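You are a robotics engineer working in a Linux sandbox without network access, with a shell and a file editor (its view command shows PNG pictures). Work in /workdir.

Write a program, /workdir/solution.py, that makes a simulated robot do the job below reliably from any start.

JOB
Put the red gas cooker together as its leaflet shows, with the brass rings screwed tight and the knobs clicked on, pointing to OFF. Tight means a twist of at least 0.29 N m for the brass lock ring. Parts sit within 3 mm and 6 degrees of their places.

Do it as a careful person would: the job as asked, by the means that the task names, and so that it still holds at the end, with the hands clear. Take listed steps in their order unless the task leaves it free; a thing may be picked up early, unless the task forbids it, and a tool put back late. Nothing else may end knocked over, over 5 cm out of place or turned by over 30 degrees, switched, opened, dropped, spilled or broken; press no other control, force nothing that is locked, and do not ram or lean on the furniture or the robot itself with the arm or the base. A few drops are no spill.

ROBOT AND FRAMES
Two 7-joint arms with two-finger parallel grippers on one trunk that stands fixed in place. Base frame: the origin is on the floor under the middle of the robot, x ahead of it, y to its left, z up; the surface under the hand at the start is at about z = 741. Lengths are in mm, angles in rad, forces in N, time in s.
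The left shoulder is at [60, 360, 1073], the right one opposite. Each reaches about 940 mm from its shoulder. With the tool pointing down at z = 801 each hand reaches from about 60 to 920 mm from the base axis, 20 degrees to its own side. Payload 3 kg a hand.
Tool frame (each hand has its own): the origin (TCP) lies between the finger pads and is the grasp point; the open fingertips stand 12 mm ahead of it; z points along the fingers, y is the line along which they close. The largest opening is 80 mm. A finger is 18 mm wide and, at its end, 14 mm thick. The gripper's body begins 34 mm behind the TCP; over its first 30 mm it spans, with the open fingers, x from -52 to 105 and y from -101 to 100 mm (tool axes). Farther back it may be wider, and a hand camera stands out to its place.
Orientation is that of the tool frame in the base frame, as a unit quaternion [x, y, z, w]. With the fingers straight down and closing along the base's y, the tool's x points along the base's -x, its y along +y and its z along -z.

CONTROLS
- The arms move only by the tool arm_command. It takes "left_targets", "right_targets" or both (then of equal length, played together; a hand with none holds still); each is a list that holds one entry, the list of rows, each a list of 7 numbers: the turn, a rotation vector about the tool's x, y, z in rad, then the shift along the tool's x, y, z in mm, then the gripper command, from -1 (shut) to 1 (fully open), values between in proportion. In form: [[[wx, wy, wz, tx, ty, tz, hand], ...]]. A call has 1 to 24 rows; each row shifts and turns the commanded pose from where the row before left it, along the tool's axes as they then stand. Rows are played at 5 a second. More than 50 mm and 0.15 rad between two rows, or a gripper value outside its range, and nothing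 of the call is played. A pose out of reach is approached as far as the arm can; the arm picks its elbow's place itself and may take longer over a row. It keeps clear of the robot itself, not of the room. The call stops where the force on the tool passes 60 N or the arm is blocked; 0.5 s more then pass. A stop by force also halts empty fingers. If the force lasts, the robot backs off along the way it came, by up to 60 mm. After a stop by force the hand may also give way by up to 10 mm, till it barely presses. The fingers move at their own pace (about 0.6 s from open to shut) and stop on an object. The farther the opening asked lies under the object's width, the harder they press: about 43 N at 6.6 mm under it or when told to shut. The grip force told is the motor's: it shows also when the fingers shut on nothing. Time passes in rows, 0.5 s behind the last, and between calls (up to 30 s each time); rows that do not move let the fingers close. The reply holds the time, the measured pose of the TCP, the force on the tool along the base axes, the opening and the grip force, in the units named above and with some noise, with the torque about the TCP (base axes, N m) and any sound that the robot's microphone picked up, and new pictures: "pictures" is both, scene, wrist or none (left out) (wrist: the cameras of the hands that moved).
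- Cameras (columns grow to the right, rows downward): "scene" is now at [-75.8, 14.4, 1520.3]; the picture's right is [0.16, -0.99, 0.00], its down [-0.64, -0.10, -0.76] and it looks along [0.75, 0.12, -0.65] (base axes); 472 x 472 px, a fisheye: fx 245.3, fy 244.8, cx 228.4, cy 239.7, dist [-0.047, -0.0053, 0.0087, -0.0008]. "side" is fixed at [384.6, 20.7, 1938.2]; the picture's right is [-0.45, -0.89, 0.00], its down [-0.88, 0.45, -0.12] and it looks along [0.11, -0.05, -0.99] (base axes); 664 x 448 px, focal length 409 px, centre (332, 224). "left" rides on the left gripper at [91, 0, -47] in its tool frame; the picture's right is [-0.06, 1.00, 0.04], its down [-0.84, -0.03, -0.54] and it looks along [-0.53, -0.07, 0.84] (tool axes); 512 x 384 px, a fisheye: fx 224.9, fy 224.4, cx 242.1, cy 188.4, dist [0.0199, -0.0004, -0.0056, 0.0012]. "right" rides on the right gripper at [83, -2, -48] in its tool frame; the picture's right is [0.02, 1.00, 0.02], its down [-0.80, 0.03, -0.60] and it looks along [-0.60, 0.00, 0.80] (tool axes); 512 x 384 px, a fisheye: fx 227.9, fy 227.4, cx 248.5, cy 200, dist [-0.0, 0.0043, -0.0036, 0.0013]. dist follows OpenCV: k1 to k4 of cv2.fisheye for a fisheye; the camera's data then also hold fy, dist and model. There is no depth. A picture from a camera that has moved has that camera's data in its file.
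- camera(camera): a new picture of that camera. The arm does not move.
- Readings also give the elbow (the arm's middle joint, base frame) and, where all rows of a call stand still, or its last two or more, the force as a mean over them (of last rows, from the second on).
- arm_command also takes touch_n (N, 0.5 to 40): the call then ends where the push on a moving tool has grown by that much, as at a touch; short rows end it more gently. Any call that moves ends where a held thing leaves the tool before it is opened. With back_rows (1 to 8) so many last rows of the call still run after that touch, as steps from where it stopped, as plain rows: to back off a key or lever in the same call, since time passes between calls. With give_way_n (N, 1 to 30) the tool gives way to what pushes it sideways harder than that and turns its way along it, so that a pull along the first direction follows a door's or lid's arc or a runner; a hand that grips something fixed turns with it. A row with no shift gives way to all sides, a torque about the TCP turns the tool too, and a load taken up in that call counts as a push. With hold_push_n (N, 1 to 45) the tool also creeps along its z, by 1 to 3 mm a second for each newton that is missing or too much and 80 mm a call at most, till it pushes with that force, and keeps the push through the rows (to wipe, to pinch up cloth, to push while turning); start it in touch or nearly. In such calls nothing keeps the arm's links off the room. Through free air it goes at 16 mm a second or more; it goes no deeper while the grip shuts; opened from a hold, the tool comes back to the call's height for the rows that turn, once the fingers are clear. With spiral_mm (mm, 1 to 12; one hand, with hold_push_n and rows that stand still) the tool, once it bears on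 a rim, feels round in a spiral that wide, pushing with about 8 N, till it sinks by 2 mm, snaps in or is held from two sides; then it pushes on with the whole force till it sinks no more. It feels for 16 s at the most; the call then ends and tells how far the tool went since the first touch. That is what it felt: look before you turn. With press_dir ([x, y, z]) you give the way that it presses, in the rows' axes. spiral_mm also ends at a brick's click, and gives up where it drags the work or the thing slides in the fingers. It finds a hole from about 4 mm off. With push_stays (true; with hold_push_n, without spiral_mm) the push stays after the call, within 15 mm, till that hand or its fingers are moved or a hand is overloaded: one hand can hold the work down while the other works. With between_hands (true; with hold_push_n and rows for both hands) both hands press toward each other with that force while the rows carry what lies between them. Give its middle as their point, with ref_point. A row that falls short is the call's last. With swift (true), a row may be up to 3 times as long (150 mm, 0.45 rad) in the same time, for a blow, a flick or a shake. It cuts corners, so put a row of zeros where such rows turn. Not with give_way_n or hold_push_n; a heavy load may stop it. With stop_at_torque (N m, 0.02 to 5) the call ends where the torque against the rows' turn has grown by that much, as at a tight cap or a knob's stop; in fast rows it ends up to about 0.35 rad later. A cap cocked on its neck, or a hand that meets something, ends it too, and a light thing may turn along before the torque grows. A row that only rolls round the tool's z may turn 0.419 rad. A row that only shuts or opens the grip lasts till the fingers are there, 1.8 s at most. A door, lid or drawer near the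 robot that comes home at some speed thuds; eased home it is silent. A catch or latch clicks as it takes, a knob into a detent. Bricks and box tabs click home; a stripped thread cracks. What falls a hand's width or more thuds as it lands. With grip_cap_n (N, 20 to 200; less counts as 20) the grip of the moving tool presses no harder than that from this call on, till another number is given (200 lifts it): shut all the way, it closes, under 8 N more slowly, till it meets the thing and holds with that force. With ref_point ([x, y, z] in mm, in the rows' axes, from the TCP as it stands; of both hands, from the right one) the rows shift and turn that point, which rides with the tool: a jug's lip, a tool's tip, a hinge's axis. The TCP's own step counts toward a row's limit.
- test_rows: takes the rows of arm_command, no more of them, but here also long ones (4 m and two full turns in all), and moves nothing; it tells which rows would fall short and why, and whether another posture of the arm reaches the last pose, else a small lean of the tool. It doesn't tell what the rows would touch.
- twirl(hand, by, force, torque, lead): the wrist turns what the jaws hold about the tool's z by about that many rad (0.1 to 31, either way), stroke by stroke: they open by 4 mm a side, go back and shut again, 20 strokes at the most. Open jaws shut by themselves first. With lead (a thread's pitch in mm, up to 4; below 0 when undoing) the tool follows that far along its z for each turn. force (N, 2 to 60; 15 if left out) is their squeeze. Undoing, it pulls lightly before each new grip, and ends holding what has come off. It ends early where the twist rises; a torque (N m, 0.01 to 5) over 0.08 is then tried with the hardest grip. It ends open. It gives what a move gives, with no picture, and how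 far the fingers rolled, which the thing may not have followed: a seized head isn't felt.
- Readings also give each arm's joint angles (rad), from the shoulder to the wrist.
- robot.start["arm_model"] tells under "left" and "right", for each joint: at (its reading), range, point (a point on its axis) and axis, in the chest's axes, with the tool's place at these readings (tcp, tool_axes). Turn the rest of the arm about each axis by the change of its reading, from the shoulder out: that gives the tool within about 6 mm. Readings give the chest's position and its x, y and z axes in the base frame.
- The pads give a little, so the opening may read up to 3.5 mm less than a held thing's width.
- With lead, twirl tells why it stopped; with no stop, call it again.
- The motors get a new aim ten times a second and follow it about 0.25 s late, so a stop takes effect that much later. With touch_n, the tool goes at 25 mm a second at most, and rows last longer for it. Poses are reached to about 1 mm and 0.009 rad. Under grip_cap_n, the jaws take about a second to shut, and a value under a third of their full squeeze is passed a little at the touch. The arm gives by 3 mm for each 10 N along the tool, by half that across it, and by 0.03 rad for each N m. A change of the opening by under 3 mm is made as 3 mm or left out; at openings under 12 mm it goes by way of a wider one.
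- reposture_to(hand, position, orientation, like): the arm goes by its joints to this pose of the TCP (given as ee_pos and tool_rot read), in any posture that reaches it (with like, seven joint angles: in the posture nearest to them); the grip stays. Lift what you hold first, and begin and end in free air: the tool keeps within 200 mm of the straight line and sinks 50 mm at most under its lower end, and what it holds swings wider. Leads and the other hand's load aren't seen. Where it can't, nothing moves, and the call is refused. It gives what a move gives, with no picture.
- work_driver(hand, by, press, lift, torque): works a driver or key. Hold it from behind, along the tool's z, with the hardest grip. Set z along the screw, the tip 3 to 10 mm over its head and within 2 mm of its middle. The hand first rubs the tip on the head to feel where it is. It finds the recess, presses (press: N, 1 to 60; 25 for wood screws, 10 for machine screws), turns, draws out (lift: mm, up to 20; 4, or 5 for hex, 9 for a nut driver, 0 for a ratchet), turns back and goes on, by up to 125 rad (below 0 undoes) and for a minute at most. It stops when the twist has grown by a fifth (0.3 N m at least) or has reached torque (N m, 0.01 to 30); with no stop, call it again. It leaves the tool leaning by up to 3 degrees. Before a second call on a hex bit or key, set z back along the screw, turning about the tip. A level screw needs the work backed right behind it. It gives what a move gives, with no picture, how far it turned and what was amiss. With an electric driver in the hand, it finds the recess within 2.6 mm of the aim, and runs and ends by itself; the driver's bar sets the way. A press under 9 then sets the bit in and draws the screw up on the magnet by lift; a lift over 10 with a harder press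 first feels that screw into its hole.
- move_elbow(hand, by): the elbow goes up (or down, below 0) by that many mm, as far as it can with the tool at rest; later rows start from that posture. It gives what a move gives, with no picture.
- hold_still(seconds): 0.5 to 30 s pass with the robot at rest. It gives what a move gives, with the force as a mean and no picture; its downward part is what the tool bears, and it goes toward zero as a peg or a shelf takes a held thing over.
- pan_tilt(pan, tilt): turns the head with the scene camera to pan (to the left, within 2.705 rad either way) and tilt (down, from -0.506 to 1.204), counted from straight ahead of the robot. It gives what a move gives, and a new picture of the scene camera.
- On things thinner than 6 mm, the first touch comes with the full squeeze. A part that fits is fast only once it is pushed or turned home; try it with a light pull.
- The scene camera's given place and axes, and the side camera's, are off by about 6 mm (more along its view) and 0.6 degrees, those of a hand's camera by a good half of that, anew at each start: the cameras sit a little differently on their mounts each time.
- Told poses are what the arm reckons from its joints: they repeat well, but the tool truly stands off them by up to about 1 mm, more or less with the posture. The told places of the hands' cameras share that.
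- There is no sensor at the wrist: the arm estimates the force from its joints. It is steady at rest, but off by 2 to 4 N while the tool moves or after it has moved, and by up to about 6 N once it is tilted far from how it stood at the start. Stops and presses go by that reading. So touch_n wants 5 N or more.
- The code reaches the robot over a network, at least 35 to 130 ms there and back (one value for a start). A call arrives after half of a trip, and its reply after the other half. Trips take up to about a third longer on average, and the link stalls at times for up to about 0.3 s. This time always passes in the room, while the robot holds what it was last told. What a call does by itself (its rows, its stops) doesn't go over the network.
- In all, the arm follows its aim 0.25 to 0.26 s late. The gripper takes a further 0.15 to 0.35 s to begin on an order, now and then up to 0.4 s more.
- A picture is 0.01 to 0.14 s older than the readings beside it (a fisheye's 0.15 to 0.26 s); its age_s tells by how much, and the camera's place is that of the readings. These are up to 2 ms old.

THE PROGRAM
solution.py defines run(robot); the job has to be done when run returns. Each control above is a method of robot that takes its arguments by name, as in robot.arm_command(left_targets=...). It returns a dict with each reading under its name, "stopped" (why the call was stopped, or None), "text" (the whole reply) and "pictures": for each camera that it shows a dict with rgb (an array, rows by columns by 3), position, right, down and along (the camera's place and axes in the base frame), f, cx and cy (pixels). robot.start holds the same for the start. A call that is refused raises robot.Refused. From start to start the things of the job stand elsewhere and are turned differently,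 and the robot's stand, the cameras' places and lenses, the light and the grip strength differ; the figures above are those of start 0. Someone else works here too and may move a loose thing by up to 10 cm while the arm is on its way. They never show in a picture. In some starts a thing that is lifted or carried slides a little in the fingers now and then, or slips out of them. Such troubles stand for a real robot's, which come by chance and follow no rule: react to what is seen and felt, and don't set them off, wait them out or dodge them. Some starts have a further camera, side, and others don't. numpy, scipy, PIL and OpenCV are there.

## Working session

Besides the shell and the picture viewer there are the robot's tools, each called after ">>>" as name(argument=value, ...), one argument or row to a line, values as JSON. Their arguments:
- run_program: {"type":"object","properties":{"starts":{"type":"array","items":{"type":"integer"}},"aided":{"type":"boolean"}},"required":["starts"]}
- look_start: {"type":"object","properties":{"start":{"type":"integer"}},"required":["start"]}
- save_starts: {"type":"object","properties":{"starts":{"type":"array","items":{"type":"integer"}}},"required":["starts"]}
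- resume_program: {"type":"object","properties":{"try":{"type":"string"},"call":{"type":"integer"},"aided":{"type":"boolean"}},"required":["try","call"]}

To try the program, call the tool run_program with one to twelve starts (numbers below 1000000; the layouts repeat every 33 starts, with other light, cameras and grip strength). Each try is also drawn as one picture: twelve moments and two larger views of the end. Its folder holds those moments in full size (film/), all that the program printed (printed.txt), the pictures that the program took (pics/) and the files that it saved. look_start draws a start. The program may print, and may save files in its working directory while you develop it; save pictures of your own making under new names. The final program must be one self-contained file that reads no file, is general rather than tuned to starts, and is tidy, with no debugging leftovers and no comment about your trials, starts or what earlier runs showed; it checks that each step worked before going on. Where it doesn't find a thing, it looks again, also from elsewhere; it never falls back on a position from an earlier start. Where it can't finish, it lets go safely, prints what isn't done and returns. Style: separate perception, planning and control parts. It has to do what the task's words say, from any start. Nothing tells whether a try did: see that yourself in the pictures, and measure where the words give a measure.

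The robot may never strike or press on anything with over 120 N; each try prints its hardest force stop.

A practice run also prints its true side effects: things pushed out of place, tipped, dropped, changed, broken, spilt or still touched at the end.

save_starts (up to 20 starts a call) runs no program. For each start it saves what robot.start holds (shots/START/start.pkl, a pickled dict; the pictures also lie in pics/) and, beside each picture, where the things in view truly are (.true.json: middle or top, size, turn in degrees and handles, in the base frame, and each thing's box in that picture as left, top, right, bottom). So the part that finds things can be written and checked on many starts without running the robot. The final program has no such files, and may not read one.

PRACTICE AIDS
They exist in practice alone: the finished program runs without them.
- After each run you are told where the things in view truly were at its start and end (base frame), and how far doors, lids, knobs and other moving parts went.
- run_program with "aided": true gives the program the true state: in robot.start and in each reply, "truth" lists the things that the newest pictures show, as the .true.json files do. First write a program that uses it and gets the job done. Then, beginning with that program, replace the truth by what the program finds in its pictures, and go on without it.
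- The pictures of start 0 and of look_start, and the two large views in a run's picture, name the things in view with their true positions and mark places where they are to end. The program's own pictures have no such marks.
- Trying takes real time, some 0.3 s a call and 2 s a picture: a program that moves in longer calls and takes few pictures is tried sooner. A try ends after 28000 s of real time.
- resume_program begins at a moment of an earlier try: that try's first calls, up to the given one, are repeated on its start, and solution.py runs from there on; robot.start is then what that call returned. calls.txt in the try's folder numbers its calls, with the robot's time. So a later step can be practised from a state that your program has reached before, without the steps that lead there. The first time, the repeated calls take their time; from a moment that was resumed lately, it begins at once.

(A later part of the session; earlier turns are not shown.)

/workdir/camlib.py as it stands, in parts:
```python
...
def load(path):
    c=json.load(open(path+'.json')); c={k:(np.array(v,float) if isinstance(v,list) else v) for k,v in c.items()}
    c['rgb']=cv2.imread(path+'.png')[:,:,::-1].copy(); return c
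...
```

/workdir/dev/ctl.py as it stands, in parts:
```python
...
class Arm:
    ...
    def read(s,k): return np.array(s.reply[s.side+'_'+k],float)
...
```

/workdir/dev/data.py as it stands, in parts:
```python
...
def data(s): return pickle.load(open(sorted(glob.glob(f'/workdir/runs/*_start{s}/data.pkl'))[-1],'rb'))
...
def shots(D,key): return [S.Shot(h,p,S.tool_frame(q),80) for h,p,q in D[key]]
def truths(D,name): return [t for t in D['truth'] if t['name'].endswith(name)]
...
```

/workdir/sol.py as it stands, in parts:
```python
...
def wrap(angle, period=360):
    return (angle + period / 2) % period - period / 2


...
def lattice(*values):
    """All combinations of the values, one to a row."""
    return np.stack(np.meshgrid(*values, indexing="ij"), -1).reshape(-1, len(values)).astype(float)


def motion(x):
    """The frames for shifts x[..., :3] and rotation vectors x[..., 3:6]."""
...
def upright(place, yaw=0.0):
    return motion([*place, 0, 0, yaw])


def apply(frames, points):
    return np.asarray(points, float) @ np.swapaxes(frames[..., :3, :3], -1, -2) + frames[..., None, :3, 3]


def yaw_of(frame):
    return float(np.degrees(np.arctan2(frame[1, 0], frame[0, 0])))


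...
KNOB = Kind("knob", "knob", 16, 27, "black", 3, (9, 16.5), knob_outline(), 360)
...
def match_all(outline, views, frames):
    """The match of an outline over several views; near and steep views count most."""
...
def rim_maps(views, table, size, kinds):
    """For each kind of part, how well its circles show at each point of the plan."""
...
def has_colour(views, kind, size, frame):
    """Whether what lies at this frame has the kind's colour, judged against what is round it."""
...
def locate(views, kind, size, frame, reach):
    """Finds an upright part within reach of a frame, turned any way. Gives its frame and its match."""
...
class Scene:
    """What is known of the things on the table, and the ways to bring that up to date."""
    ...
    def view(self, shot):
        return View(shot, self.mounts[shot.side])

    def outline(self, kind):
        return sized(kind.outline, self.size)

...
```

```bash
cd /workdir && cat src/c_perception.py
```

```text
# ======================================================================================================
# Perception
# ======================================================================================================


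@dataclass
class Shot:
    """A picture of a hand camera, with the state of that hand."""
    side: str
    picture: dict
    tool: np.ndarray
    opening: float


class View:
    """A shot, made ready for measuring. mount is the correction of the camera's told place."""

    def __init__(self, shot, mount=None):
        self.shot = shot
        self.lens = picture = shot.picture
        told = np.eye(4)
        told[:3, :3] = Rotation.from_matrix(np.c_[picture["right"], picture["down"], picture["along"]]).as_matrix()
        told[:3, 3] = picture["position"]
        self.from_base = (np.eye(4) if mount is None else mount) @ np.linalg.inv(told)
        self.position = np.linalg.inv(self.from_base)[:3, 3]
        self.image = cv2.GaussianBlur(np.asarray(picture["rgb"], np.float32), (0, 0), 0.7)
        self.edges = edge_field(self.image)
        lit = cv2.medianBlur(np.asarray(picture["rgb"], np.uint8).max(2), 5) > 12
        self.clear = np.zeros(lit.shape, np.uint8)
        if lit.any():
            cv2.fillConvexPoly(self.clear, cv2.convexHull(cv2.findNonZero(lit.astype(np.uint8))), 1)
        self.clear = cv2.erode(self.clear, np.ones((9, 9)), borderValue=0)
        blocks = hand_blocks(shot.opening)
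        for points in (np.r_[blocks[0], blocks[2]], np.r_[blocks[1], blocks[3]]):
            self.hide(apply(shot.tool, points), 14 if mount is None else 2)
        for y in range(-100, 100, 20):
            self.hide(apply(shot.tool, block((-20, y, -90), (24, y + 20, -36), 50)), 14 if mount is None else 2)

    def hide(self, points, margin=2):
        """Leaves out the pixels that a body covers."""
        hull = cv2.convexHull(np.round(self.project(points)).astype(np.int32))
        cv2.fillConvexPoly(self.clear, hull, 0)
        cv2.polylines(self.clear, [hull], True, 0, 2 * margin)

    def pixels(self, points):
        """Where points of the camera's frame show."""
        lens = self.lens
        off_axis = np.maximum(np.hypot(points[..., 0], points[..., 1]), 1e-9)
        angle = np.arctan2(off_axis, points[..., 2])
        if lens.get("model") == "fisheye":
            bent = angle * np.polyval([*lens["dist"][::-1], 1], np.minimum(angle, 1.6) ** 2)
        else:
            bent = np.tan(np.minimum(angle, 1.4))
        focal = [lens["f"], lens.get("fy", lens["f"])]
        return points[..., :2] * (bent / off_axis)[..., None] * focal + [lens["cx"], lens["cy"]]

    def project(self, points):
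        return self.pixels(apply(self.from_base, points))

    def trace(self, outline, frames):
        """An outline's pixels, their normals, which of them face the camera and which are in clear view."""
        turn = np.swapaxes(frames[..., :3, :3], -1, -2)
        points = apply(frames, outline[:, 0])
        pixels = self.pixels(points)
        normals = unit(self.pixels(points + 0.1 * outline[:, 1] @ turn) - pixels)[..., ::-1] * [1, -1]
        facing = (outline[:, 2] @ turn * points).sum(-1) < 0
        return pixels, normals, facing, facing & (sample(self.clear, pixels, cv2.INTER_NEAREST) > 0)

    def match(self, outline, frames):
        """How well an outline lies on the picture's edges at each frame (up to 1), and how much of it shows."""
        pixels, normals, facing, shown = self.trace(outline, self.from_base @ frames)
        edges = sample(self.edges, pixels)
        nx, ny = normals[..., 0], normals[..., 1]
        agreement = ((edges[..., 0] * (nx * nx - ny * ny) + edges[..., 1] * 2 * nx * ny) * shown).sum(-1)
        count, whole = shown.sum(-1), np.maximum(facing.sum(-1), 1)
        return agreement / np.maximum(count, 0.2 * whole), count / whole

    def worth(self, outline, frame):
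        return self.match(outline, frame)[1] ** 2 * self.nearness(frame[:3, 3])

    def nearness(self, points):
        """A weight that favours points seen from near by and from above."""
        sight = self.position - points
        return (100 * sight[..., 2] / (sight ** 2).sum(-1)) ** 2

    def edge_offsets(self, pixels, normals, reach):
        """How far along its normal the strongest edge near each pixel lies, and whether there is one."""
        steps = np.arange(-reach - 0.5, reach + 0.51, 0.25)
        profile = sample(self.image, pixels[:, None] + steps[:, None] * normals[:, None], cv2.INTER_CUBIC)
        slope = np.linalg.norm(profile[:, 4:] - profile[:, :-4], axis=2)
        before, at, after = slope[:, :-2], slope[:, 1:-1], slope[:, 2:]
        steps = steps[3:-3]
        peaks = np.where((at >= before) & (at > after) & (at > 4), at / (1 + 2 * (steps / reach) ** 2), 0)
        best = np.arange(len(pixels)), peaks.argmax(1)
        bend = np.minimum(before[best] - 2 * at[best] + after[best], -1e-6)
        return steps[best[1]] + 0.125 * (before[best] - after[best]) / bend, peaks[best] > 0


def edge_field(image, coarseness=1):
    """For each pixel, the direction across its edge as a doubled angle, of length 0 (no edge) to 1."""
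    dx, dy = (cv2.Sobel(image, cv2.CV_32F, *order, scale=1 / 8) for order in ((1, 0), (0, 1)))
    mean = np.full((1, 3), 1 / 3)
    xx, xy, yy = (cv2.GaussianBlur(cv2.transform(p, mean), (0, 0), 0.6) for p in (dx * dx, dx * dy, dy * dy))
    faint = coarseness * (1.2 + 0.018 * cv2.GaussianBlur(cv2.transform(image, mean), (0, 0), 2))
    return np.dstack([xx - yy, 2 * xy]) / (xx + yy + faint ** 2)[..., None]


def sample(image, pixels, method=cv2.INTER_LINEAR):
    rows = pixels.reshape(-1, pixels.shape[-2], 2).astype(np.float32)
    return cv2.remap(image, rows, None, method).reshape(pixels.shape[:-1] + image.shape[2:])


def fit_outline(outline, views, frames_of, guess, spread, reaches, start=None):
    """Adjusts numbers x, known as guess +- spread, till the outline lies on the edges of all the views.

    frames_of(x) gives the outline's frame in each camera's axes; reaches are the search widths in pixels.
    """
    x = np.array(guess if start is None else start, float)
    spread = np.asarray(spread, float)
    for reach in reaches:
        frames = frames_of(x)
        changes = np.array([(frames_of(x + step) - frames) / 1e-3 for step in np.diag(1e-3 * spread)])
        slopes, gaps = [], []
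        for i, view in enumerate(views):
            pixels, normals, _, shown = view.trace(outline, frames[i])
            offsets, found = view.edge_offsets(pixels, normals, reach)
            points = apply(frames[i], outline[:, 0])
            pull = np.stack([((view.pixels(points + step) - pixels) * normals).sum(1) / 0.01
                             for step in 0.01 * np.eye(3)], 1)
            slopes.append((apply(changes[:, i], outline[:, 0]) * pull).sum(2).T[shown & found])
            gaps.append(offsets[shown & found])
        slopes, gaps = np.concatenate(slopes), np.concatenate(gaps)
        step = np.zeros(len(x))
        for _ in range(4):
            weighted = slopes.T / (1 + ((gaps - slopes @ step) / (0.3 * reach)) ** 2)
            step = np.linalg.solve(weighted @ slopes + np.eye(len(x)), weighted @ gaps - (x - guess) / spread)
        x += step * spread
    return x


def match_all(outline, views, frames):
    """The match of an outline over several views; near and steep views count most."""
    total, weights = 0, 1e-9
    for view in views:
        quality, shown = view.match(outline, frames)
        weight = shown ** 2 * view.nearness(frames[..., :3, 3])
        total, weights = total + weight * quality, weights + weight
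    return total / weights


def track(outline, views, frame, offsets, spread):
    """Finds an outline near a frame: tries the offsets, then fits. Gives the frame and its match."""
    trials = frame @ motion(offsets)
    sparse = outline[::1 + len(outline) // 150]
    quality = np.concatenate([match_all(sparse, views, trials[i:i + 1000]) for i in range(0, len(trials), 1000)])
    cameras = np.array([view.from_base for view in views])
    x = fit_outline(outline, views, lambda x: cameras @ frame @ motion(x), np.zeros(6), spread,
                    (3, 2.5, 2, 1.5, 1.5), offsets[quality.argmax()])
    frame = frame @ motion(x)
    return frame, float(match_all(outline, views, frame))


class Plan:
    """A grid over the table, for looking at it from above."""
    STEP = 2.5
    POINTS = np.stack(np.meshgrid(np.arange(200, 1100, STEP), np.arange(-760, 760, STEP), indexing="ij"), -1)

    @classmethod
    def of(cls, view, z):
        """The view as if all of it lay at height z, and how much it is worth at each point."""
        points = np.dstack([cls.POINTS, np.full(cls.POINTS.shape[:2], z)])
        pixels = view.project(points)
        worth = view.nearness(points) * (unit(view.position - points)[..., 2] > 0.5)
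        return sample(view.image, pixels), (worth * sample(view.clear, pixels, cv2.INTER_NEAREST)).astype(np.float32)


def spot_cooker(views, z):
    """The rough frame and size of the cooker, from the largest red oblong at height z, or None."""
    votes, total = 0, 1e-6
    for view in views:
        image, worth = Plan.of(view, z)
        red, green, blue = np.moveaxis(image, 2, 0)
        votes, total = votes + worth * ((red > 1.8 * green + 8) & (red > 1.2 * blue)), total + worth
    mask = cv2.morphologyEx((votes > 0.6 * total).astype(np.uint8), cv2.MORPH_OPEN, np.ones((3, 3)))
    contours = cv2.findContours(mask, cv2.RETR_EXTERNAL, cv2.CHAIN_APPROX_SIMPLE)[0]
    cv2.drawContours(mask, contours, -1, 1, -1)
    mask = cv2.morphologyEx(mask, cv2.MORPH_OPEN, cv2.getStructuringElement(cv2.MORPH_ELLIPSE, (17, 17)))
    contours = cv2.findContours(mask, cv2.RETR_EXTERNAL, cv2.CHAIN_APPROX_NONE)[0]
    if not contours:
        return None
    columns, rows = max(contours, key=cv2.contourArea)[:, 0].T
    centre, sizes, yaw = cv2.minAreaRect(Plan.POINTS[rows, columns].astype(np.float32))
    ratios = np.sort(sizes) / (2 * COOKER_HALF)
    if np.abs(ratios - 1).max() > 0.25:
        return None
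    frame, size = upright([*centre, z], wrap(yaw + 90 * (sizes[0] > sizes[1]), 180)), ratios[1]
    outline = sized(COOKER_OUTLINE, size)
    offsets = lattice(span(27, 3), span(18, 3), span(14, 7), [0], [0], span(4.5, 1.5))
    for view in sorted(views, key=lambda view: -view.worth(outline, frame))[:3]:
        found, quality = track(outline, [view], frame, offsets, [20, 20, 20, 0.3, 0.3, 4])
        if quality > 0.5:
            return upright([*found[:2, 3], z], yaw_of(found)), size
    return None


def calibrate(views, frame, size):
    """Fits the cooker's frame and size and both cameras' mounts to views of the bare cooker."""
    def scaled(k):
        return np.diag([k, k, k, 1])

    def placed(x, shifts):
        return motion(np.c_[shifts, 0 * shifts]) @ upright(x[:3], x[3]) @ scaled(x[4])

    def mounts_of(x):
        return dict(zip(SIDES, motion(x[5:17].reshape(2, 6))))

    def frames_of(x):
        mounts = mounts_of(x)
        return np.array([mounts[v.shot.side] @ v.from_base for v in views]) @ placed(x, x[17:].reshape(-1, 3))

    views = [view for view in views if unit(view.position - frame[:3, 3])[2] > 0.55
             and view.match(COOKER_OUTLINE, frame)[1] > 0.5]
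    shifts = lattice(span(15, 2.5), span(15, 2.5), span(18, 6))
    trials = []
    for yaw in yaw_of(frame) + span(1, 1):
        x = np.r_[frame[:3, 3], yaw, size]
        quality = np.array([view.match(COOKER_OUTLINE[::3], placed(x, shifts))[0] for view in views])
        trials.append((quality.max(1).mean(), np.r_[x, np.zeros(12), shifts[quality.argmax(1)].ravel()]))
    start = max(trials, key=lambda trial: trial[0])[1]
    spread = [30, 30, 0.3, 5, 0.1] + [3, 3, 5, 0.4, 0.4, 0.4] * 2 + [0.3] * 3 * len(views)
    x = fit_outline(COOKER_OUTLINE, views, frames_of, np.r_[start[:17], 0 * start[17:]], spread,
                    (3, 3, 2.5, 2, 2, 1.5, 1.5, 1.5), start)
    quality = [view.match(COOKER_OUTLINE, np.linalg.inv(view.from_base) @ seen)[0]
               for view, seen in zip(views, frames_of(x))]
    return upright(x[:3], x[3]), x[4], mounts_of(x), float(np.median(quality))


def rim_maps(views, table, size, kinds):
    """For each kind of part, how well its circles show at each point of the plan."""
    maps = {}
    for height, group in itertools.groupby(sorted(kinds, key=lambda kind: kind.rims), lambda kind: kind.rims[0]):
        edges, total = 0, 1e-4
        for view in views:
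            image, worth = Plan.of(view, table + size * height)
            worth = cv2.erode(worth, np.ones((3, 3)))[..., None]
            edges, total = edges + worth * edge_field(image, 2), total + worth
        for kind in group:
            reach = int(size * kind.radius / Plan.STEP) + 4
            rows, columns = Plan.STEP * np.mgrid[-reach:reach + 1, -reach:reach + 1]
            rim = sum(np.exp(-((np.hypot(rows, columns) - size * radius) / 2) ** 2) for radius in kind.rims[1:])
            doubled = 2 * np.arctan2(rows, columns)
            maps[kind] = sum(cv2.filter2D((edges / total)[..., i], -1, rim * wave(doubled) / rim.sum())
                             for i, wave in enumerate((np.cos, np.sin)))
    return maps


def has_colour(views, kind, size, frame):
    """Whether what lies at this frame has the kind's colour, judged against what is round it."""
    body = np.concatenate([circle(share * kind.radius, kind.rims[0])[:, 0] for share in (0.8, 0.9)])
    ground = np.concatenate([circle(kind.radius + gap, 0)[:, 0] for gap in (12, 20)])
    tones, weights = [], []
    for view in views:
        own, around = (np.median(sample(view.image, view.project(apply(frame, size * points))), 0)
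                       for points in (body, ground))
        tones.append(np.log((own + 6) / (around + 6)))
        weights.append(view.worth(sized(kind.outline, size), frame) + 1e-12)
    red, green, blue = np.average(tones, 0, np.sqrt(weights))
    seen = "brass" if (red + green) / 2 - blue > 0.26 else "black" if green < -0.48 else "steel"
    return kind.colour in (seen, "any")


def pointer_yaw(views, size, frame):
    """The turn, from this frame, at which a knob's white pointer stands out most."""
    yaws = np.arange(0.0, 360, 3)
    lanes = apply(frame @ motion(yaws[:, None] * [0, 0, 0, 0, 0, 1]), size * lattice([0, -4, 4], [5, 8, 11, 13], [27]))
    contrast = 0
    for view in views:
        light = np.sqrt(sample(view.image, view.project(lanes)).min(-1)).reshape(-1, 3, 4)
        weight = view.worth(sized(KNOB.outline, size), frame)
        contrast = contrast + weight * (light[:, 0] - light[:, 1:].max(1)).mean(1)
    return yaws[np.argmax(contrast)]


def locate(views, kind, size, frame, reach):
    """Finds an upright part within reach of a frame, turned any way. Gives its frame and its match."""
    outline = sized(kind.outline, size)
    shifts = span(reach, 1.5 if kind.radius < 40 else 2)
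    spread = [10, 10, 0.3, 0.01, 0.01, 100 if kind.period else 0.01]
    if kind is KNOB:
        frame, _ = track(sized(KNOB_SKIRT, size), views, frame, lattice(shifts, shifts, *[[0]] * 4), spread[:5] + [0.01])
        frame = frame @ upright([0, 0, 0], pointer_yaw(views, size, frame))
        return track(outline, views, frame, np.zeros((1, 6)), spread)
    yaws = span(kind.period / 2, 3) if kind.period else [0]
    return track(outline, views, frame, lattice(shifts, shifts, [0], [0], [0], yaws), spread)


def find_leaflet(views, cooker, table):
    """The frame and size of the leaflet; if it does not show clearly, a larger one in its stead."""
    behind = cooker @ upright([125, 0, table - cooker[2, 3]])
    views = sorted(views, key=lambda view: -view.worth(LEAFLET_OUTLINE, behind))[:4]
    offsets = lattice(span(30, 5), span(80, 4), [0], [0], [0], span(7.5, 2.5))
    trials = [(*track(sized(LEAFLET_OUTLINE, size), views, behind, offsets, [50, 50, 0.1, 0.01, 0.01, 10]), size)
              for size in 1 + span(0.075, 0.025)]
    frame, quality, size = max(trials, key=lambda trial: trial[1])
    return (frame, size) if quality > 0.45 else (behind @ upright([-20, 0, 0]), 1.25)


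@dataclass(eq=False)
class Part:
    kind: Kind
    frame: np.ndarray
    state: str = "loose"                          # loose, held or fitted
    side: str = ""                                # the burner that it is fitted to


class Scene:
    """What is known of the things on the table, and the ways to bring that up to date."""
    GOOD_MATCH = 0.5

    def __init__(self, cooker, size, mounts):
        self.cooker, self.size, self.mounts = cooker, size, mounts
        self.table = cooker[2, 3] - size * COOKER_HEIGHT
        self.parts = []
        self.leaflet = None
        self.clutter = np.zeros(Plan.POINTS.shape[:2], bool)

    def view(self, shot):
        return View(shot, self.mounts[shot.side])

    def outline(self, kind):
        return sized(kind.outline, self.size)

    def missing(self):
        return Counter(kind for kind, _ in STEPS) - Counter(part.kind for part in self.parts)

    def seat(self, kind, side):
        """The frame that a part is to end in."""
        place = (SPINDLES if kind is KNOB else BURNERS)[side]
        seat = self.cooker @ upright(self.size * np.r_[place, kind.seat], 45 if kind is STAND else 0)
        for part in self.parts:
            if kind.family == "cover" and part.kind.family == "spreader" and part.side == side:
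                seat[:2, 3] += 0.7 * (part.frame[:2, 3] - seat[:2, 3])
        return seat

    def on_cooker(self, points, margin=0.0):
        local = (points[..., :2] - self.cooker[:2, 3]) @ self.cooker[:2, :2]
        return (np.abs(local) < self.size * COOKER_HALF + margin).all(-1)

    def taken(self, points, margin):
        """Whether points lie on the cooker or a known part, or within a margin of one."""
        taken = self.on_cooker(points, margin)
        for part in self.parts:
            taken |= np.linalg.norm(points[..., :2] - part.frame[:2, 3], axis=-1) < self.size * part.kind.radius + margin
        return taken

    def take_stock(self, views):
        """Forgets the loose parts that have gone from their places, then looks for all that are missing."""
        for part in [part for part in self.parts if part.state == "loose"]:
            outline = self.outline(part.kind)
            good = [view for view in views if view.worth(outline, part.frame) > 0.03]
            if good and match_all(outline, good, part.frame) < 0.3:
                self.parts.remove(part)
        found = []
        for kind, strength in rim_maps(views, self.table, self.size, self.missing()).items():
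            peaks = (strength == cv2.dilate(strength, np.ones((9, 9)))) & (strength > 0.25)
            peaks &= ~self.taken(Plan.POINTS, 0.7 * self.size * kind.radius)
            frames = (upright([*point, self.table]) for point in Plan.POINTS[peaks][np.argsort(-strength[peaks])][:60])
            for frame in itertools.islice((f for f in frames if has_colour(views, kind, self.size, f)), 7):
                found.append((kind, *locate(views, kind, self.size, frame, 3)))
        for kind, frame, quality in sorted(found, key=lambda entry: -entry[2]):
            if (quality > self.GOOD_MATCH + 0.08 and self.missing()[kind]
                    and not self.taken(frame[:3, 3], 0.7 * self.size * kind.radius)):
                self.parts.append(Part(kind, frame))

    def map_surroundings(self, views):
        """Notes the leaflet, and where the table is not bare: other things, and the table's edges."""
        self.leaflet = find_leaflet(views, self.cooker, self.table)
        edges, total = 0, 1e-4
        for view in views:
            image, worth = Plan.of(view, self.table + 6)
            edges, total = edges + worth * np.linalg.norm(edge_field(image, 2), axis=2), total + worth
        busy = ((edges > 0.45 * total) & ~self.taken(Plan.POINTS, 16)).astype(np.uint8)
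        busy = cv2.morphologyEx(busy, cv2.MORPH_OPEN, np.ones((2, 2)))
        self.clutter = cv2.dilate(cv2.morphologyEx(busy, cv2.MORPH_CLOSE, np.ones((9, 9))), np.ones((3, 3))) > 0

    def hide_part(self, view, kind, frame):
        if kind is not STAND:
            points = np.concatenate([circle(kind.radius, z)[:, 0] for z in (0, kind.height)])
            view.hide(apply(frame, self.size * points))

    def update_cooker(self, shot, held=None, wide=False):
        """Measures anew where the cooker stands; held is the kind and frame of a part that blocks the view."""
        view = self.view(shot)
        fitted = [part for part in self.parts if part.state == "fitted"]
        for kind, frame in [(part.kind, part.frame) for part in fitted if not wide] + ([held] if held else []):
            if kind not in (BOWL, RING) or held and frame is held[1]:
                self.hide_part(view, kind, frame)
        outline = sized(COOKER_OUTLINE, self.size)
        searches = [(5, 1.5), (15, 4.5)] + [(110, 24)] * wide
        for shift, yaw in searches:
            shifts = span(shift, 2 + shift / 55)
            offsets = lattice(shifts, shifts, [0], [0], [0], span(yaw, 1 + yaw / 24))
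            frame, quality = track(outline, [view], self.cooker, offsets, [100, 100, 0.3, 0.01, 0.01, 30])
            if quality > self.GOOD_MATCH:
                for part in fitted:
                    part.frame = frame @ np.linalg.inv(self.cooker) @ part.frame
                self.cooker = frame
                return True
        return False

    def update_part(self, shot, part):
        """Measures a loose part from close by. False if it is no longer there."""
        views = [self.view(shot)]
        frame, quality = locate(views, part.kind, self.size, part.frame, 7)
        if quality > self.GOOD_MATCH - 0.05:
            part.frame = frame
        return quality > self.GOOD_MATCH - 0.05

    def held_frame(self, shot, kind, expected):
        """Where a part sits in the hand, as a frame in the tool's axes; None if it does not show."""
        outline, view = self.outline(kind), self.view(shot)
        in_tool = outline @ expected[:3, :3].T + [expected[:3, 3], [0, 0, 0], [0, 0, 0]]
        loose = 3 if kind is BOWL else 0.3
        best = None
        for slide, swing in ((1, 2), (8, 16)):
            offsets = lattice(span(slide, 1), [0], span(slide, 1), span(2, 1) if kind is BOWL else [0], span(swing, 2), [0])
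            spread = [slide, loose, slide, loose, swing, loose]
            frame, quality = track(in_tool, [view], shot.tool, offsets, spread)
            if quality > (best[1] + 0.1 if best else 0.4):
                best = np.linalg.inv(shot.tool) @ frame @ expected, quality
            if quality > 0.7:
                break
        return best[0] if best else None

    def frame_at_seat(self, shot, kind, side):
        """The frame of a part that lies on or near its seat; None if none shows there."""
        outline, view, seat = self.outline(kind), self.view(shot), self.seat(kind, side)
        best = None
        for shift, tilt in ((2, 0), (10, 16)):
            shifts, tilts = span(shift, 1 + shift / 10), span(tilt, 8)
            offsets = lattice(shifts, shifts, np.arange(0, tilt + 1, 5), tilts, tilts, [0])
            spread = [5, 5, 0.5 + tilt / 3, 0.5 + tilt / 3, 0.5 + tilt / 3, 10 if kind.period else 0.01]
            frame, quality = track(outline, [view], seat, offsets, spread)
            if quality > (best[1] + 0.15 if best else 0.4):
                best = frame, quality
            if quality > 0.6:
                break
        return best[0] if best else None
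```

```bash
cd /workdir && cat dev/data.py dev/t_find.py dev/t_cal.py dev/ctl.py dev/build.py; ls dev runs | head -80
```

```text
import pickle,glob,sys; sys.path.insert(0,'/workdir')
from camlib import *
def data(s): return pickle.load(open(sorted(glob.glob(f'/workdir/runs/*_start{s}/data.pkl'))[-1],'rb'))
import sol as S, time
np.set_printoptions(suppress=True,linewidth=200)
def shots(D,key): return [S.Shot(h,p,S.tool_frame(q),80) for h,p,q in D[key]]
def truths(D,name): return [t for t in D['truth'] if t['name'].endswith(name)]
def draw(v,items,f=2,mask=True):
    im=gam(np.asarray(v.lens['rgb']),0.7).copy()
    im=cv2.resize(im,None,fx=f,fy=f,interpolation=cv2.INTER_CUBIC)
    if mask:
        cs=cv2.findContours(cv2.resize(v.clear,None,fx=f,fy=f,interpolation=0),cv2.RETR_LIST,cv2.CHAIN_APPROX_NONE)[0]; cv2.drawContours(im,cs,-1,(0,255,255),1)
    for o,F in items:
        px,n,fa,sh=v.trace(o,v.from_base@F)
        for u in px[sh]: cv2.circle(im,(int(round((u[0]+.5)*f-.5)),int(round((u[1]+.5)*f-.5))),1 if f>=2 else 0,(0,255,0),-1)
    return im
from data import *
ims=[]
for s in map(int,sys.argv[1:]):
    D=data(s); F,k,M=pickle.load(open(f'/workdir/dev/cal{s}.pkl','rb')); t0=time.time()
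    sc=S.Scene(F,k,M); V=[sc.view(x) for x in shots(D,'survey')]; sc.take_stock(V); t1=time.time(); sc.map_surroundings(V); E=[]
    for p in sc.parts:
        fr=p.frame; kind=p.kind
        t=min(truths(D,kind.name),key=lambda t:np.linalg.norm(t['centre'][:2]-fr[:2,3])); e=np.linalg.norm(t['centre'][:2]-fr[:2,3])
        ey=S.wrap(S.yaw_of(fr)-t['yaw']-(90 if kind is S.KNOB else 45),kind.period) if kind.period else 0
        E.append((e,abs(ey),-S.match_all(sc.outline(kind),V,fr)))
    t=truths(D,'gas cooker leaflet')[0]; ks=t['size'][0]/420; T=S.upright(t['centre'],t['yaw']+90)@S.upright([-96*ks,0,0]); L,kl=sc.leaflet
    print(s,len(sc.parts),[k.name for k in sc.missing()],np.max(E,0).round(2),'leaflet',(L[:2,3]-T[:2,3]).round(),round(S.yaw_of(L)-S.yaw_of(T),1),round(kl/ks,2),round(t1-t0,1),round(time.time()-t1,1))
    P=[S.Plan.of(v,sc.table+6) for v in V]; im=gam(sum(i*w[...,None]**3 for i,w in P)/(1e-12+sum(w[...,None]**3 for i,w in P))); im[sc.clutter,1]=255
    for p in sc.parts: cv2.circle(im,tuple(((p.frame[1::-1,3]-[-760,200])/2.5).round().astype(int)),int(p.kind.radius*k/2.5+3),(0,0,255),1)
    ims.append(im[::-1,::-1])
save('/workdir/v/a.png',grid(ims[:6],3))
from data import *
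out={}
for s in map(int,sys.argv[1:]):
    D=data(s); t=truths(D,'gas cooker')[0]; kt=t['size'][0]/380
    T=S.upright(t['centre'],t['yaw']+90); c=S.apply(T,[[0,10*kt,13.2*kt]])[0]
    t0=time.time(); V=[S.View(x) for x in shots(D,'survey')]; F0,k0=S.spot_cooker(V,797); t1=time.time(); F0[2,3]=c[2]
    V+=[S.View(x) for x in shots(D,'cal')]
    F,k,M,q=S.calibrate(V,F0,k0); qq=[0]; x=np.zeros(20)
    print(s,'rough',(F0[:3,3]-c).round(1),round(S.yaw_of(F0)-S.yaw_of(T),1),round(k0/kt,3),'fine',(F[:3,3]-c).round(1),round(S.yaw_of(F)-S.yaw_of(T),1),round(k/kt,4),'q',round(q,2),round(min(qq),2),len(qq),'shift',np.abs(x[17:]).max().round(2),round(t1-t0,1),round(time.time()-t1,1))
    pickle.dump((F,k,M),open(f'/workdir/dev/cal{s}.pkl','wb'))
import numpy as np, cv2, pickle, json, time
from scipy.spatial.transform import Rotation
UP=np.array([0.,0.,1.])
SIDES={'left':1,'right':-1}
def pose(p,az,lean=0.,roll=0.): return np.array([*p,az,lean,roll],float)
def raised(q,h): return q+np.array([0,0,h,0,0,0.])
def axes(q):
    q=np.asarray(q); e=(q[...,3:]*[1,-1,1]+[0,0,180]).reshape(-1,3)
    return Rotation.from_euler('ZYX',e,degrees=True).as_matrix().reshape(q.shape[:-1]+(3,3))
def wrap(a): return (a+180)%360-180
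def unit(v): return v/np.linalg.norm(v,axis=-1,keepdims=True)
def wrist(side,q):
    z=axes(q)[...,2]; F=q[...,:3]-207*z-[60,360*SIDES[side],1073]; out=unit(F*[1,1,0])
    W=F-88*unit(out-(out*z).sum(-1,keepdims=True)*z); return np.linalg.norm(W,axis=-1),out
class Arm:
    def __init__(s,robot,side):
        s.robot=robot; s.side=side; s.sign=SIDES[side]; s.reply=robot.start; s.opening=80
        j=s.read('joint angles'); s.aim=pose([0,0,0],s.sign*(180+np.degrees(j[6]-j[0]))); s.aim=s.pose()
    def read(s,k): return np.array(s.reply[s.side+'_'+k],float)
    def pose(s):
        a=(Rotation.from_quat(s.read('tool_rot'))*Rotation.from_euler('X',np.pi)).as_euler('ZYX',degrees=True)
        return pose(s.read('ee_pos'),s.aim[3]+wrap(a[0]-s.aim[3]),-a[1],a[2])
    def rows(s,way,step=45,turn=8):
        Q=[s.aim]
        for q in way:
            d=q-Q[-1]; n=int(max(1,np.ceil(np.linalg.norm(d[:3])/step),np.ceil(np.linalg.norm(d[3:])/turn))); Q+=list(np.linspace(Q[-1],q,n+1)[1:])
        Q=np.array(Q); R=Rotation.from_matrix(axes(Q))
        return np.c_[(R[:-1].inv()*R[1:]).as_rotvec(),R[:-1].inv().apply(np.diff(Q[:,:3],axis=0)),np.full(len(Q)-1,s.opening/40-1)].tolist()
    def move(s,*way,step=45,turn=8,say=False,**k):
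        rows=s.rows(way,step,turn)
        for i in range(0,len(rows),24):
            s.reply=r=s.robot.arm_command(**{s.side+'_targets':[rows[i:i+24]]},**k)
            if r['stopped']: break
        s.aim=way[-1].copy(); e=s.pose()-s.aim; short=np.linalg.norm(e[:3])>14 or np.abs(e[3:]).max()>3
        if say or short or r['stopped']: print(s.side,say,'to',s.aim.round(1).tolist(),'err',e.round(1).tolist(),'F',s.read('ft_force'),s.read('torque'),'w',s.read('grip_width'),'q',s.read('joint angles').round(2) if short else '',r['clock'],r['text'].split('head pan')[1][22:].replace('\n','|'))
        if short or r['stopped']: s.aim=s.pose()
        return r
    def grip(s,w,**k): s.opening=w; return s.move(s.aim,**k)
    def pic(s): return s.robot.camera(camera=s.side)
def tr(r,name): return [{k:t[k] for k in t if k not in('box','size','name')} for t in r.get('truth',[]) if name in t['name']]
def near(r,name,p):
    T=tr(r,name); return min(T,key=lambda t:np.linalg.norm(np.array(t['centre'])-p[:3])) if T else None
def Rz(a): return Rotation.from_euler('Z',a,degrees=True).as_matrix()
import glob,sys
src=''.join(open(f).read() for f in sorted(glob.glob('/workdir/src/[a-z]_*.py')))
open('/workdir/sol.py','w').write(src.rstrip()+'\n')
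open('/workdir/solution.py','w').write(src.rstrip()+'\n'+''.join('\n\n'+open('/workdir/dev/'+f+'.py').read() for f in sys.argv[1:]))
dev:
base.py
build.py
cal33.pkl
cal34.pkl
cal35.pkl
cal36.pkl
cal37.pkl
cal38.pkl
cal39.pkl
cal40.pkl
cal41.pkl
cal42.pkl
cal43.pkl
cal44.pkl
ctl.py
data.py
exp_bowl.py
find.pkl
measure.py
t_cal.py
t_find.py

runs:
003_start2
004_start2
005_start2
006_start2
007_start2
008_start2
009_start2
010_start2
011_start2
012_start2
013_start2
014_start2
015_start2
016_start2
017_start2
018_start2
019_start33
019_start34
019_start35
019_start36
019_start37
019_start38
019_start39
019_start40
019_start41
019_start42
019_start43
019_start44
```

```bash
cd /workdir && python dev/build.py && cat > dev/t_knob.py <<'E'
from data import *
for s in map(int,sys.argv[1:]):
    D=data(s); F,k,M=pickle.load(open(f'/workdir/dev/cal{s}.pkl','rb'))
    sc=S.Scene(F,k,M); V=[sc.view(x) for x in shots(D,'survey')]
    st=S.rim_maps(V,sc.table,k,[S.KNOB])[S.KNOB]
    for t in truths(D,'knob'):
        fr=S.upright([*t['centre'][:2],sc.table]); i,j=((fr[:2,3]-[200,-760])/2.5).round().astype(int)
        f2,q=S.locate(V,S.KNOB,k,fr,3)
        print(s,t['name'],np.round(t['centre']),round(float(st[i-1:i+2,j-1:j+2].max()),2),S.has_colour(V,S.KNOB,k,fr),(f2[:3,3]-fr[:3,3]).round(1),round(S.wrap(S.yaw_of(f2)-t['yaw']-90),1),round(q,2),
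              S.match_all(sc.outline(S.KNOB),V,fr@S.upright([0,0,0],t['yaw']+90)).round(2))
E
cd dev && python t_knob.py 33 34 35 36
```

```text
33 cooker knob [604. -30. 754.] 0.55 True [ 0.7  0.6 -0. ] -82.5 0.32 0.74
33 cooker knob [ 350. -145.  754.] 0.57 True [ 0.1  0.2 -0.2] -91.5 0.34 0.73
34 cooker knob [ 357. -175.  752.] 0.62 True [ 0.4 -0.7  0. ] -70.3 0.34 0.78
34 cooker knob [ 422. -310.  752.] 0.58 True [-0.3 -0.6  0.1] -88.9 0.38 0.76
35 cooker knob [ 616. -169.  753.] 0.66 True [0.7 0.4 0.3] -75.2 0.39 0.73
35 cooker knob [666. 205. 753.] 0.66 True [0.5 0.8 0.5] -82.7 0.34 0.73
36 cooker knob [574. 192. 748.] 0.63 True [0.4 0.  0.3] -91.8 0.32 0.72
36 cooker knob [481. 244. 748.] 0.67 True [ 0.4 -0.2  0.2] -103.7 0.32 0.74
```

```bash
cd /workdir && python - <<'E'
s=open('src/c_perception.py').read()
s=s.replace("""    lanes = apply(frame @ motion(yaws[:, None] * [0, 0, 0, 0, 0, 1]), size * lattice([0, -4, 4], [5, 8, 11, 13], [27]))
""","""    spots = size * np.array([[x, y, KNOB.height] for y in (0, -4, 4) for x in (5, 8, 11, 13)])
    lanes = apply(frame @ motion(yaws[:, None] * [0, 0, 0, 0, 0, 1]), spots)
""")
open('src/c_perception.py','w').write(s)
E
python dev/build.py; cd dev; python t_knob.py 33 34 35 36 | cut -c1-100;  python t_find.py 33 34 35 36 37 38 39 40 41 42 43 44
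```

```text
33 cooker knob [604. -30. 754.] 0.55 True [ 0.5  0.5 -0.1] -0.4 0.74 0.74
33 cooker knob [ 350. -145.  754.] 0.57 True [ 0.5 -0.1 -0.3] 2.8 0.74 0.73
34 cooker knob [ 357. -175.  752.] 0.62 True [ 0.7 -0.2 -0.1] -0.2 0.8 0.78
34 cooker knob [ 422. -310.  752.] 0.58 True [-0.  -0.6  0. ] -0.4 0.76 0.76
35 cooker knob [ 616. -169.  753.] 0.66 True [ 1.1  0.1 -0. ] 0.2 0.74 0.73
35 cooker knob [666. 205. 753.] 0.66 True [0.6 0.8 0.5] 1.0 0.75 0.73
36 cooker knob [574. 192. 748.] 0.63 True [ 0.1 -0.3  0.2] 0.8 0.72 0.72
36 cooker knob [481. 244. 748.] 0.67 True [0.4 0.1 0.1] 0.1 0.74 0.74
33 12 [] [ 0.91  2.88 -0.74] leaflet [ 4. -1.] -0.1 1.0 7.0 1.6
34 12 [] [ 1.16  0.42 -0.69] leaflet [2. 0.] 0.2 1.0 7.6 1.5
35 12 [] [ 1.07  0.85 -0.72] leaflet [ 3. -2.] 0.1 1.02 6.9 1.5
36 12 [] [ 1.13  0.55 -0.68] leaflet [ 4. -2.] 0.7 1.01 5.5 1.5
37 12 [] [ 1.29  2.14 -0.73] leaflet [3. 1.] -0.2 1.01 7.1 1.5
38 12 [] [ 1.41  1.95 -0.72] leaflet [ 0. -1.] 0.0 1.0 7.6 1.6
39 12 [] [ 1.89  2.08 -0.72] leaflet [2. 1.] -0.2 1.0 6.1 1.5
40 12 [] [ 1.37  5.66 -0.73] leaflet [11. -0.] -0.1 1.01 7.6 1.6
41 12 [] [ 1.07  1.02 -0.74] leaflet [ 7. -1.] 1.6 1.0 6.4 1.3
42 12 [] [ 1.33 29.   -0.61] leaflet [1. 1.] -0.2 1.0 6.1 1.5
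43 12 [] [ 1.67  2.03 -0.68] leaflet [10.  1.] -1.6 0.99 6.9 1.5
44 12 [] [ 1.77  1.53 -0.72] leaflet [ 9. -1.] 1.5 1.01 7.2 1.5
```

```bash
cd /workdir && cat dev/base.py dev/exp_bowl.py; python - <<'E'
import sys; sys.path.insert(0,'dev')
from data import *
D=data(35)
for t in D['truth']: print({k:(np.round(v,1).tolist() if not isinstance(v,str) else v) for k,v in t.items() if k not in('box',)})
print(D['start'].keys())
print(D['start']['arm_model'])
E
```

```text
import numpy as np, cv2, json, pickle, time
from scipy.spatial.transform import Rotation as Rot
DOWN=np.array([[-1.,0,0],[0,1,0],[0,0,-1]])
def Rz(a): return Rot.from_rotvec([0,0,a]).as_matrix()
def Ry(a): return Rot.from_rotvec([0,a,0]).as_matrix()
def ori(cam_az,lean=0.0):
    "cam_az: azimuth (deg) of the tool's +x; lean (deg): fingers point toward the camera's side"
    return Rz(np.radians(cam_az)+np.pi)@DOWN@Ry(np.radians(lean))
class Bot:
    def __init__(s,robot):
        s.r=robot; s.last=robot.start; s.cmd={h:s.pose(h) for h in ('left','right')}
    def pose(s,h): return np.array(s.last[h+'_ee_pos'],float),Rot.from_quat(s.last[h+'_tool_rot']).as_matrix()
    def call(s,name,**k):
        t=time.time(); r=getattr(s.r,name)(**k)
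        if 'left_ee_pos' in r or 'right_ee_pos' in r: s.last={**s.last,**r}
        return r
    def rows(s,h,p,R,g,step=40,turn=0.14,start=None):
        p0,R0=start or s.pose(h); w=Rot.from_matrix(R0.T@R).as_rotvec(); d=np.asarray(p,float)-p0
        n=int(max(1,np.ceil(np.linalg.norm(d)/step),np.ceil(np.linalg.norm(w)/turn))); out=[]
        for i in range(n):
            Ri=R0@Rot.from_rotvec(w*i/n).as_matrix(); out.append([*map(float,w/n),*map(float,Ri.T@d/n),float(g)])
        return out
    def go(s,h,p,R,g=1,step=40,turn=0.14,say=False,**k):
        rows=s.rows(h,p,R,g,step,turn,s.cmd[h])
        for i in range(0,len(rows),24):
            r=s.call('arm_command',**{h+'_targets':[rows[i:i+24]]},**k)
            if r['stopped']: break
        q,Q=s.pose(h); short=np.linalg.norm(q-p)>6 or Rot.from_matrix(Q@R.T).magnitude()>0.05; say=say or short; s.cmd[h]=(q,Q) if short or r['stopped'] or 'hold_push_n' in k or 'give_way_n' in k else (np.array(p,float),R)
        if say or r['stopped']: print(h,'go',np.round(p,1),'err',(q-p).round(1),np.degrees(Rot.from_matrix(Q@R.T).as_rotvec()).round(2),'F',s.last[h+'_ft_force'],s.last[h+'_torque'],'w',s.last[h+'_grip_width'],'t',s.last['clock'],r['stopped'])
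        return r
    def pic(s,c):
        return s.call('camera',camera=c)
def g(w): return w/40-1
def tr(r,name): return [{k:t[k] for k in t if k not in('box','size','name')} for t in r.get('truth',[]) if name in t['name']]

def Rv(v): return Rot.from_rotvec(v).as_matrix()
def near(r,name,p):
    T=tr(r,name); return min(T,key=lambda t:np.linalg.norm(np.array(t['centre'])-p)) if T else None
Z=np.array([0,0,1.])
import numpy as np, cv2, json, pickle, time
from scipy.spatial.transform import Rotation as Rot
DOWN=np.array([[-1.,0,0],[0,1,0],[0,0,-1]])
def Rz(a): return Rot.from_rotvec([0,0,a]).as_matrix()
def Ry(a): return Rot.from_rotvec([0,a,0]).as_matrix()
def ori(cam_az,lean=0.0):
    "cam_az: azimuth (deg) of the tool's +x; lean (deg): fingers point toward the camera's side"
    return Rz(np.radians(cam_az)+np.pi)@DOWN@Ry(np.radians(lean))
class Bot:
    def __init__(s,robot):
        s.r=robot; s.last=robot.start; s.cmd={h:s.pose(h) for h in ('left','right')}
    def pose(s,h): return np.array(s.last[h+'_ee_pos'],float),Rot.from_quat(s.last[h+'_tool_rot']).as_matrix()
    def call(s,name,**k):
        t=time.time(); r=getattr(s.r,name)(**k)
        if 'left_ee_pos' in r or 'right_ee_pos' in r: s.last={**s.last,**r}
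        return r
    def rows(s,h,p,R,g,step=40,turn=0.14,start=None):
        p0,R0=start or s.pose(h); w=Rot.from_matrix(R0.T@R).as_rotvec(); d=np.asarray(p,float)-p0
        n=int(max(1,np.ceil(np.linalg.norm(d)/step),np.ceil(np.linalg.norm(w)/turn))); out=[]
        for i in range(n):
            Ri=R0@Rot.from_rotvec(w*i/n).as_matrix(); out.append([*map(float,w/n),*map(float,Ri.T@d/n),float(g)])
        return out
    def go(s,h,p,R,g=1,step=40,turn=0.14,say=False,**k):
        rows=s.rows(h,p,R,g,step,turn,s.cmd[h])
        for i in range(0,len(rows),24):
            r=s.call('arm_command',**{h+'_targets':[rows[i:i+24]]},**k)
            if r['stopped']: break
        q,Q=s.pose(h); s.cmd[h]=(q,Q) if r['stopped'] or 'hold_push_n' in k or 'give_way_n' in k else (np.array(p,float),R)
        if say or r['stopped']: print(h,'go',np.round(p,1),'err',(q-p).round(1),np.degrees(Rot.from_matrix(Q@R.T).as_rotvec()).round(2),'F',s.last[h+'_ft_force'],s.last[h+'_torque'],'w',s.last[h+'_grip_width'],'t',s.last['clock'],r['stopped'])
        return r
    def pic(s,c):
        return s.call('camera',camera=c)
def g(w): return w/40-1
def tr(r,name): return [{k:t[k] for k in t if k not in('box','size','name')} for t in r.get('truth',[]) if name in t['name']]

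def Rv(v): return Rot.from_rotvec(v).as_matrix()
def near(r,name,p):
    T=tr(r,name); return min(T,key=lambda t:np.linalg.norm(np.array(t['centre'])-p)) if T else None
Z=np.array([0,0,1.])
def run(robot):
    b=Bot(robot); h='right'
    c=np.array([558.1,-332.5,739.6]); B=np.array([798.9,-93.8,796.])
    def pose(c,r,z,phi):
        R=Ry(-np.radians(phi))@ori(270); return c+[-r,0,z]-12.3*R[:,2],R
    def grip(v,**k):
        r=b.call('arm_command',right_targets=[[[0,0,0,0,0,0,v]]],**k); print('grip',r['right_grip_width'],r['right_gripper_force'],r['right_ft_force'],r['right_ee_pos'])
    b.go(h,*pose(c,53,120,0),g(20)); phi=14; tip=6.6; r0=52.8
    b.go(h,*pose(c,r0,tip+25,phi),g(17)); b.go(h,*pose(c,r0,tip,phi),g(17),touch_n=8)
    grip(-1,grip_cap_n=28)
    b.go(h,*pose(c,r0,9,26),-1,turn=0.04); b.go(h,*pose(c,r0,27,36),-1,step=3)
    b.go(h,*pose(c,r0,140,37),-1,step=20,grip_cap_n=200)
    b.go(h,*pose(B,r0,70,38),-1); b.go(h,*pose(B,50.4,44,38),-1,say=True)
    t=near(b.pic(h),'drip',B); print(t); d=np.r_[(B-t['centre'])[:2],0]
    b.go(h,*pose(B+d,50.4,8,38),-1,step=3,touch_n=7,say=True); print(near(b.pic(h),'drip',B))
    p,R=b.cmd[h]; b.go(h,p+3*Z,R,-1); grip(g(13)); print(near(b.pic(h),'drip',B)); b.go(h,p+3*Z-25*R[:,2],R,g(13),say=True); b.go(h,p+100*Z-25*R[:,2],R,g(60))
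    print(near(b.pic(h),'drip',B))
    p=np.array([480,-184,754.]); R=ori(290)
    b.go(h,p+[0,0,130],R,g(60)); b.go(h,p+[0,0,15],R,g(60)); b.go(h,p,R,g(60),touch_n=8); grip(-1,grip_cap_n=30)
    R=ori(20); b.go(h,p+[0,0,130],R,-1); b.go(h,B+80*Z,R,-1); b.go(h,B+48*Z,R,-1)
    t=near(b.pic(h),'lock',B); print(t); d=np.r_[(B-t['centre'])[:2],0]
    r=b.go(h,B+d*0.5+10*Z,R,-1,step=2,touch_n=7,say=True); print(r['text'][-300:]); print(near(b.pic(h),'lock',B))
    print('MARK')
    for i in range(7):
        r=b.call('arm_command',right_targets=[[[0,0,0.1,0,0,0,-1]]*5],hold_push_n=5); print(i,r['right_ee_pos'],r['right_ft_force'],r['right_torque'],r['stopped'],r['text'].split('head pan')[1][20:], near(b.pic(h),'lock',B))
{'name': 'gas cooker', 'centre': [779.0, -14.0, 782.0], 'size': [380.0, 200.0, 86.0], 'yaw': -90.0, 'tilt': 0, 'foot_top_z': [740.0, 825.0]}
{'name': 'drip bowl', 'centre': [539.0, 236.0, 746.0], 'size': [118.0, 118.0, 14.0], 'yaw': 119.0, 'tilt': 0, 'foot_top_z': [740.0, 753.0]}
{'name': 'large flame spreader', 'centre': [538.0, -119.0, 751.0], 'size': [58.0, 58.0, 23.0], 'yaw': 77.0, 'tilt': 0, 'foot_top_z': [740.0, 762.0]}
{'name': 'large burner cover', 'centre': [613.0, 74.0, 745.0], 'size': [58.0, 58.0, 12.0], 'yaw': 73.0, 'tilt': 0, 'foot_top_z': [740.0, 751.0]}
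{'name': 'round pot stand', 'centre': [805.0, 328.0, 771.0], 'size': [149.0, 149.0, 63.0], 'yaw': -87.0, 'tilt': 0, 'foot_top_z': [740.0, 802.0]}
{'name': 'drip bowl', 'centre': [558.0, -332.0, 746.0], 'size': [118.0, 118.0, 14.0], 'yaw': 87.0, 'tilt': 0, 'foot_top_z': [740.0, 753.0]}
{'name': 'small flame spreader', 'centre': [557.0, 126.0, 751.0], 'size': [43.0, 43.0, 23.0], 'yaw': -116.0, 'tilt': 0, 'foot_top_z': [740.0, 762.0]}
{'name': 'small burner cover', 'centre': [450.0, -17.0, 745.0], 'size': [43.0, 43.0, 12.0], 'yaw': -108.0, 'tilt': 0, 'foot_top_z': [740.0, 751.0]}
{'name': 'round pot stand', 'centre': [873.0, -315.0, 771.0], 'size': [149.0, 149.0, 63.0], 'yaw': 64.0, 'tilt': 0, 'foot_top_z': [740.0, 802.0]}
{'name': 'brass lock ring', 'centre': [480.0, -184.0, 746.0], 'size': [45.0, 45.0, 14.0], 'yaw': 67.0, 'tilt': 0, 'foot_top_z': [740.0, 753.0]}
{'name': 'cooker knob', 'centre': [616.0, -169.0, 753.0], 'size': [32.0, 32.0, 27.0], 'yaw': 95.0, 'tilt': 0, 'foot_top_z': [740.0, 766.0]}
{'name': 'brass lock ring', 'centre': [637.0, -50.0, 746.0], 'size': [45.0, 45.0, 14.0], 'yaw': -153.0, 'tilt': 0, 'foot_top_z': [740.0, 753.0]}
{'name': 'cooker knob', 'centre': [666.0, 205.0, 753.0], 'size': [32.0, 32.0, 27.0], 'yaw': 83.0, 'tilt': 0, 'foot_top_z': [740.0, 766.0]}
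{'name': 'wooden crank grip', 'centre': [602.0, 486.0, 760.0], 'size': [30.0, 30.0, 41.0], 'yaw': 46.0, 'tilt': 0, 'foot_top_z': [739.0, 780.0]}
{'name': 'brass dome', 'centre': [657.0, 427.0, 748.0], 'size': [20.0, 20.0, 18.0], 'yaw': 114.0, 'tilt': 0, 'foot_top_z': [739.0, 757.0]}
{'name': 'nylon spacer', 'centre': [642.0, 591.0, 749.0], 'size': [24.0, 24.0, 19.0], 'yaw': -91.0, 'tilt': 0, 'foot_top_z': [739.0, 759.0]}
{'name': 'gas cooker leaflet', 'centre': [1006.0, -19.0, 870.0], 'size': [413.0, 189.0, 261.0], 'yaw': -93.0, 'tilt': 0, 'foot_top_z': [740.0, 1000.0]}
{'name': 'thumb nut', 'centre': [745.0, 428.0, 747.0], 'size': [28.0, 28.0, 15.0], 'yaw': 100.0, 'tilt': 0, 'foot_top_z': [740.0, 755.0]}
{'name': 'thumb nut', 'centre': [764.0, 519.0, 747.0], 'size': [28.0, 28.0, 15.0], 'yaw': 72.0, 'tilt': 0, 'foot_top_z': [740.0, 755.0]}
dict_keys(['stopped', 'text', 'clock', 'left_ee_pos', 'left_tool_rot', 'left_ft_force', 'left_torque', 'left_grip_width', 'left_gripper_force', 'left_joint angles', 'left_elbow', 'right_ee_pos', 'right_tool_rot', 'right_ft_force', 'right_torque', 'right_grip_width', 'right_gripper_force', 'right_joint angles', 'right_elbow', 'chest position', 'chest axes', 'head pan, tilt', 'truth', 'pictures', 'arm_model'])
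{'left': {'at': [0.12235, -0.2899, 0.11502, 2.41257, 0.03944, 1.01805, 0.21206], 'range': [[-2.86234, 2.86234], [-1.72788, 1.72788], [-2.86234, 2.86234], [0.10472, 3.03687], [-2.86234, 2.86234], [-0.57596, 3.12414], [-3.64774, 2.07694]], 'point': [[60.0, 360.0, 0.0], [60.0, 360.0, 0.0], [-29.7, 371.0, 302.8], [47.1, 352.0, 326.2], [408.2, 271.0, 194.6], [408.2, 271.0, 194.6], [494.1, 252.4, 87.5]], 'axis': [[0.0, 0.0, -1.0], [0.122, 0.9925, 0.0], [0.2837, -0.0349, -0.9583], [0.2304, 0.9726, 0.0328], [-0.8317, 0.1793, 0.5255], [0.2103, 0.9776, -0.0007], [0.0006, 0.0005, 1.0]], 'slides': [False, False, False, False, False, False, False], 'tcp': [494.1, 252.3, -12.5], 'tool_axes': [[-1.0, -0.0002, 0.0006], [-0.0002, 1.0, -0.0005], [-0.0006, -0.0005, -1.0]]}, 'right': {'at': [0.2892, 0.02653, 0.07295, 1.95634, -0.00192, 1.1589, 0.36285], 'range': [[-2.86234, 2.86234], [-1.72788, 1.72788], [-2.86234, 2.86234], [0.10472, 3.03687], [-2.86234, 2.86234], [-0.57596, 3.12414], [-3.64774, 2.07694]], 'point': [[60.0, -360.0, 0.0], [60.0, -360.0, 0.0], [68.1, -357.6, 315.9], [145.2, -328.4, 313.7], [505.1, -191.9, 235.5], [505.1, -191.9, 235.5], [587.3, -160.7, 128.5]], 'axis': [[0.0, 0.0, 1.0], [-0.2852, 0.9585, 0.0], [0.0255, 0.0076, 0.9996], [-0.3542, 0.9352, 0.0019], [0.8566, 0.3253, -0.4006], [-0.3549, 0.9349, 0.0002], [-0.0003, 0.0001, -1.0]], 'slides': [False, False, False, False, False, False, False], 'tcp': [587.3, -160.7, 28.5], 'tool_axes': [[-1.0, 0.0, 0.0003], [0.0, 1.0, 0.0001], [-0.0003, 0.0001, -1.0]]}}
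```

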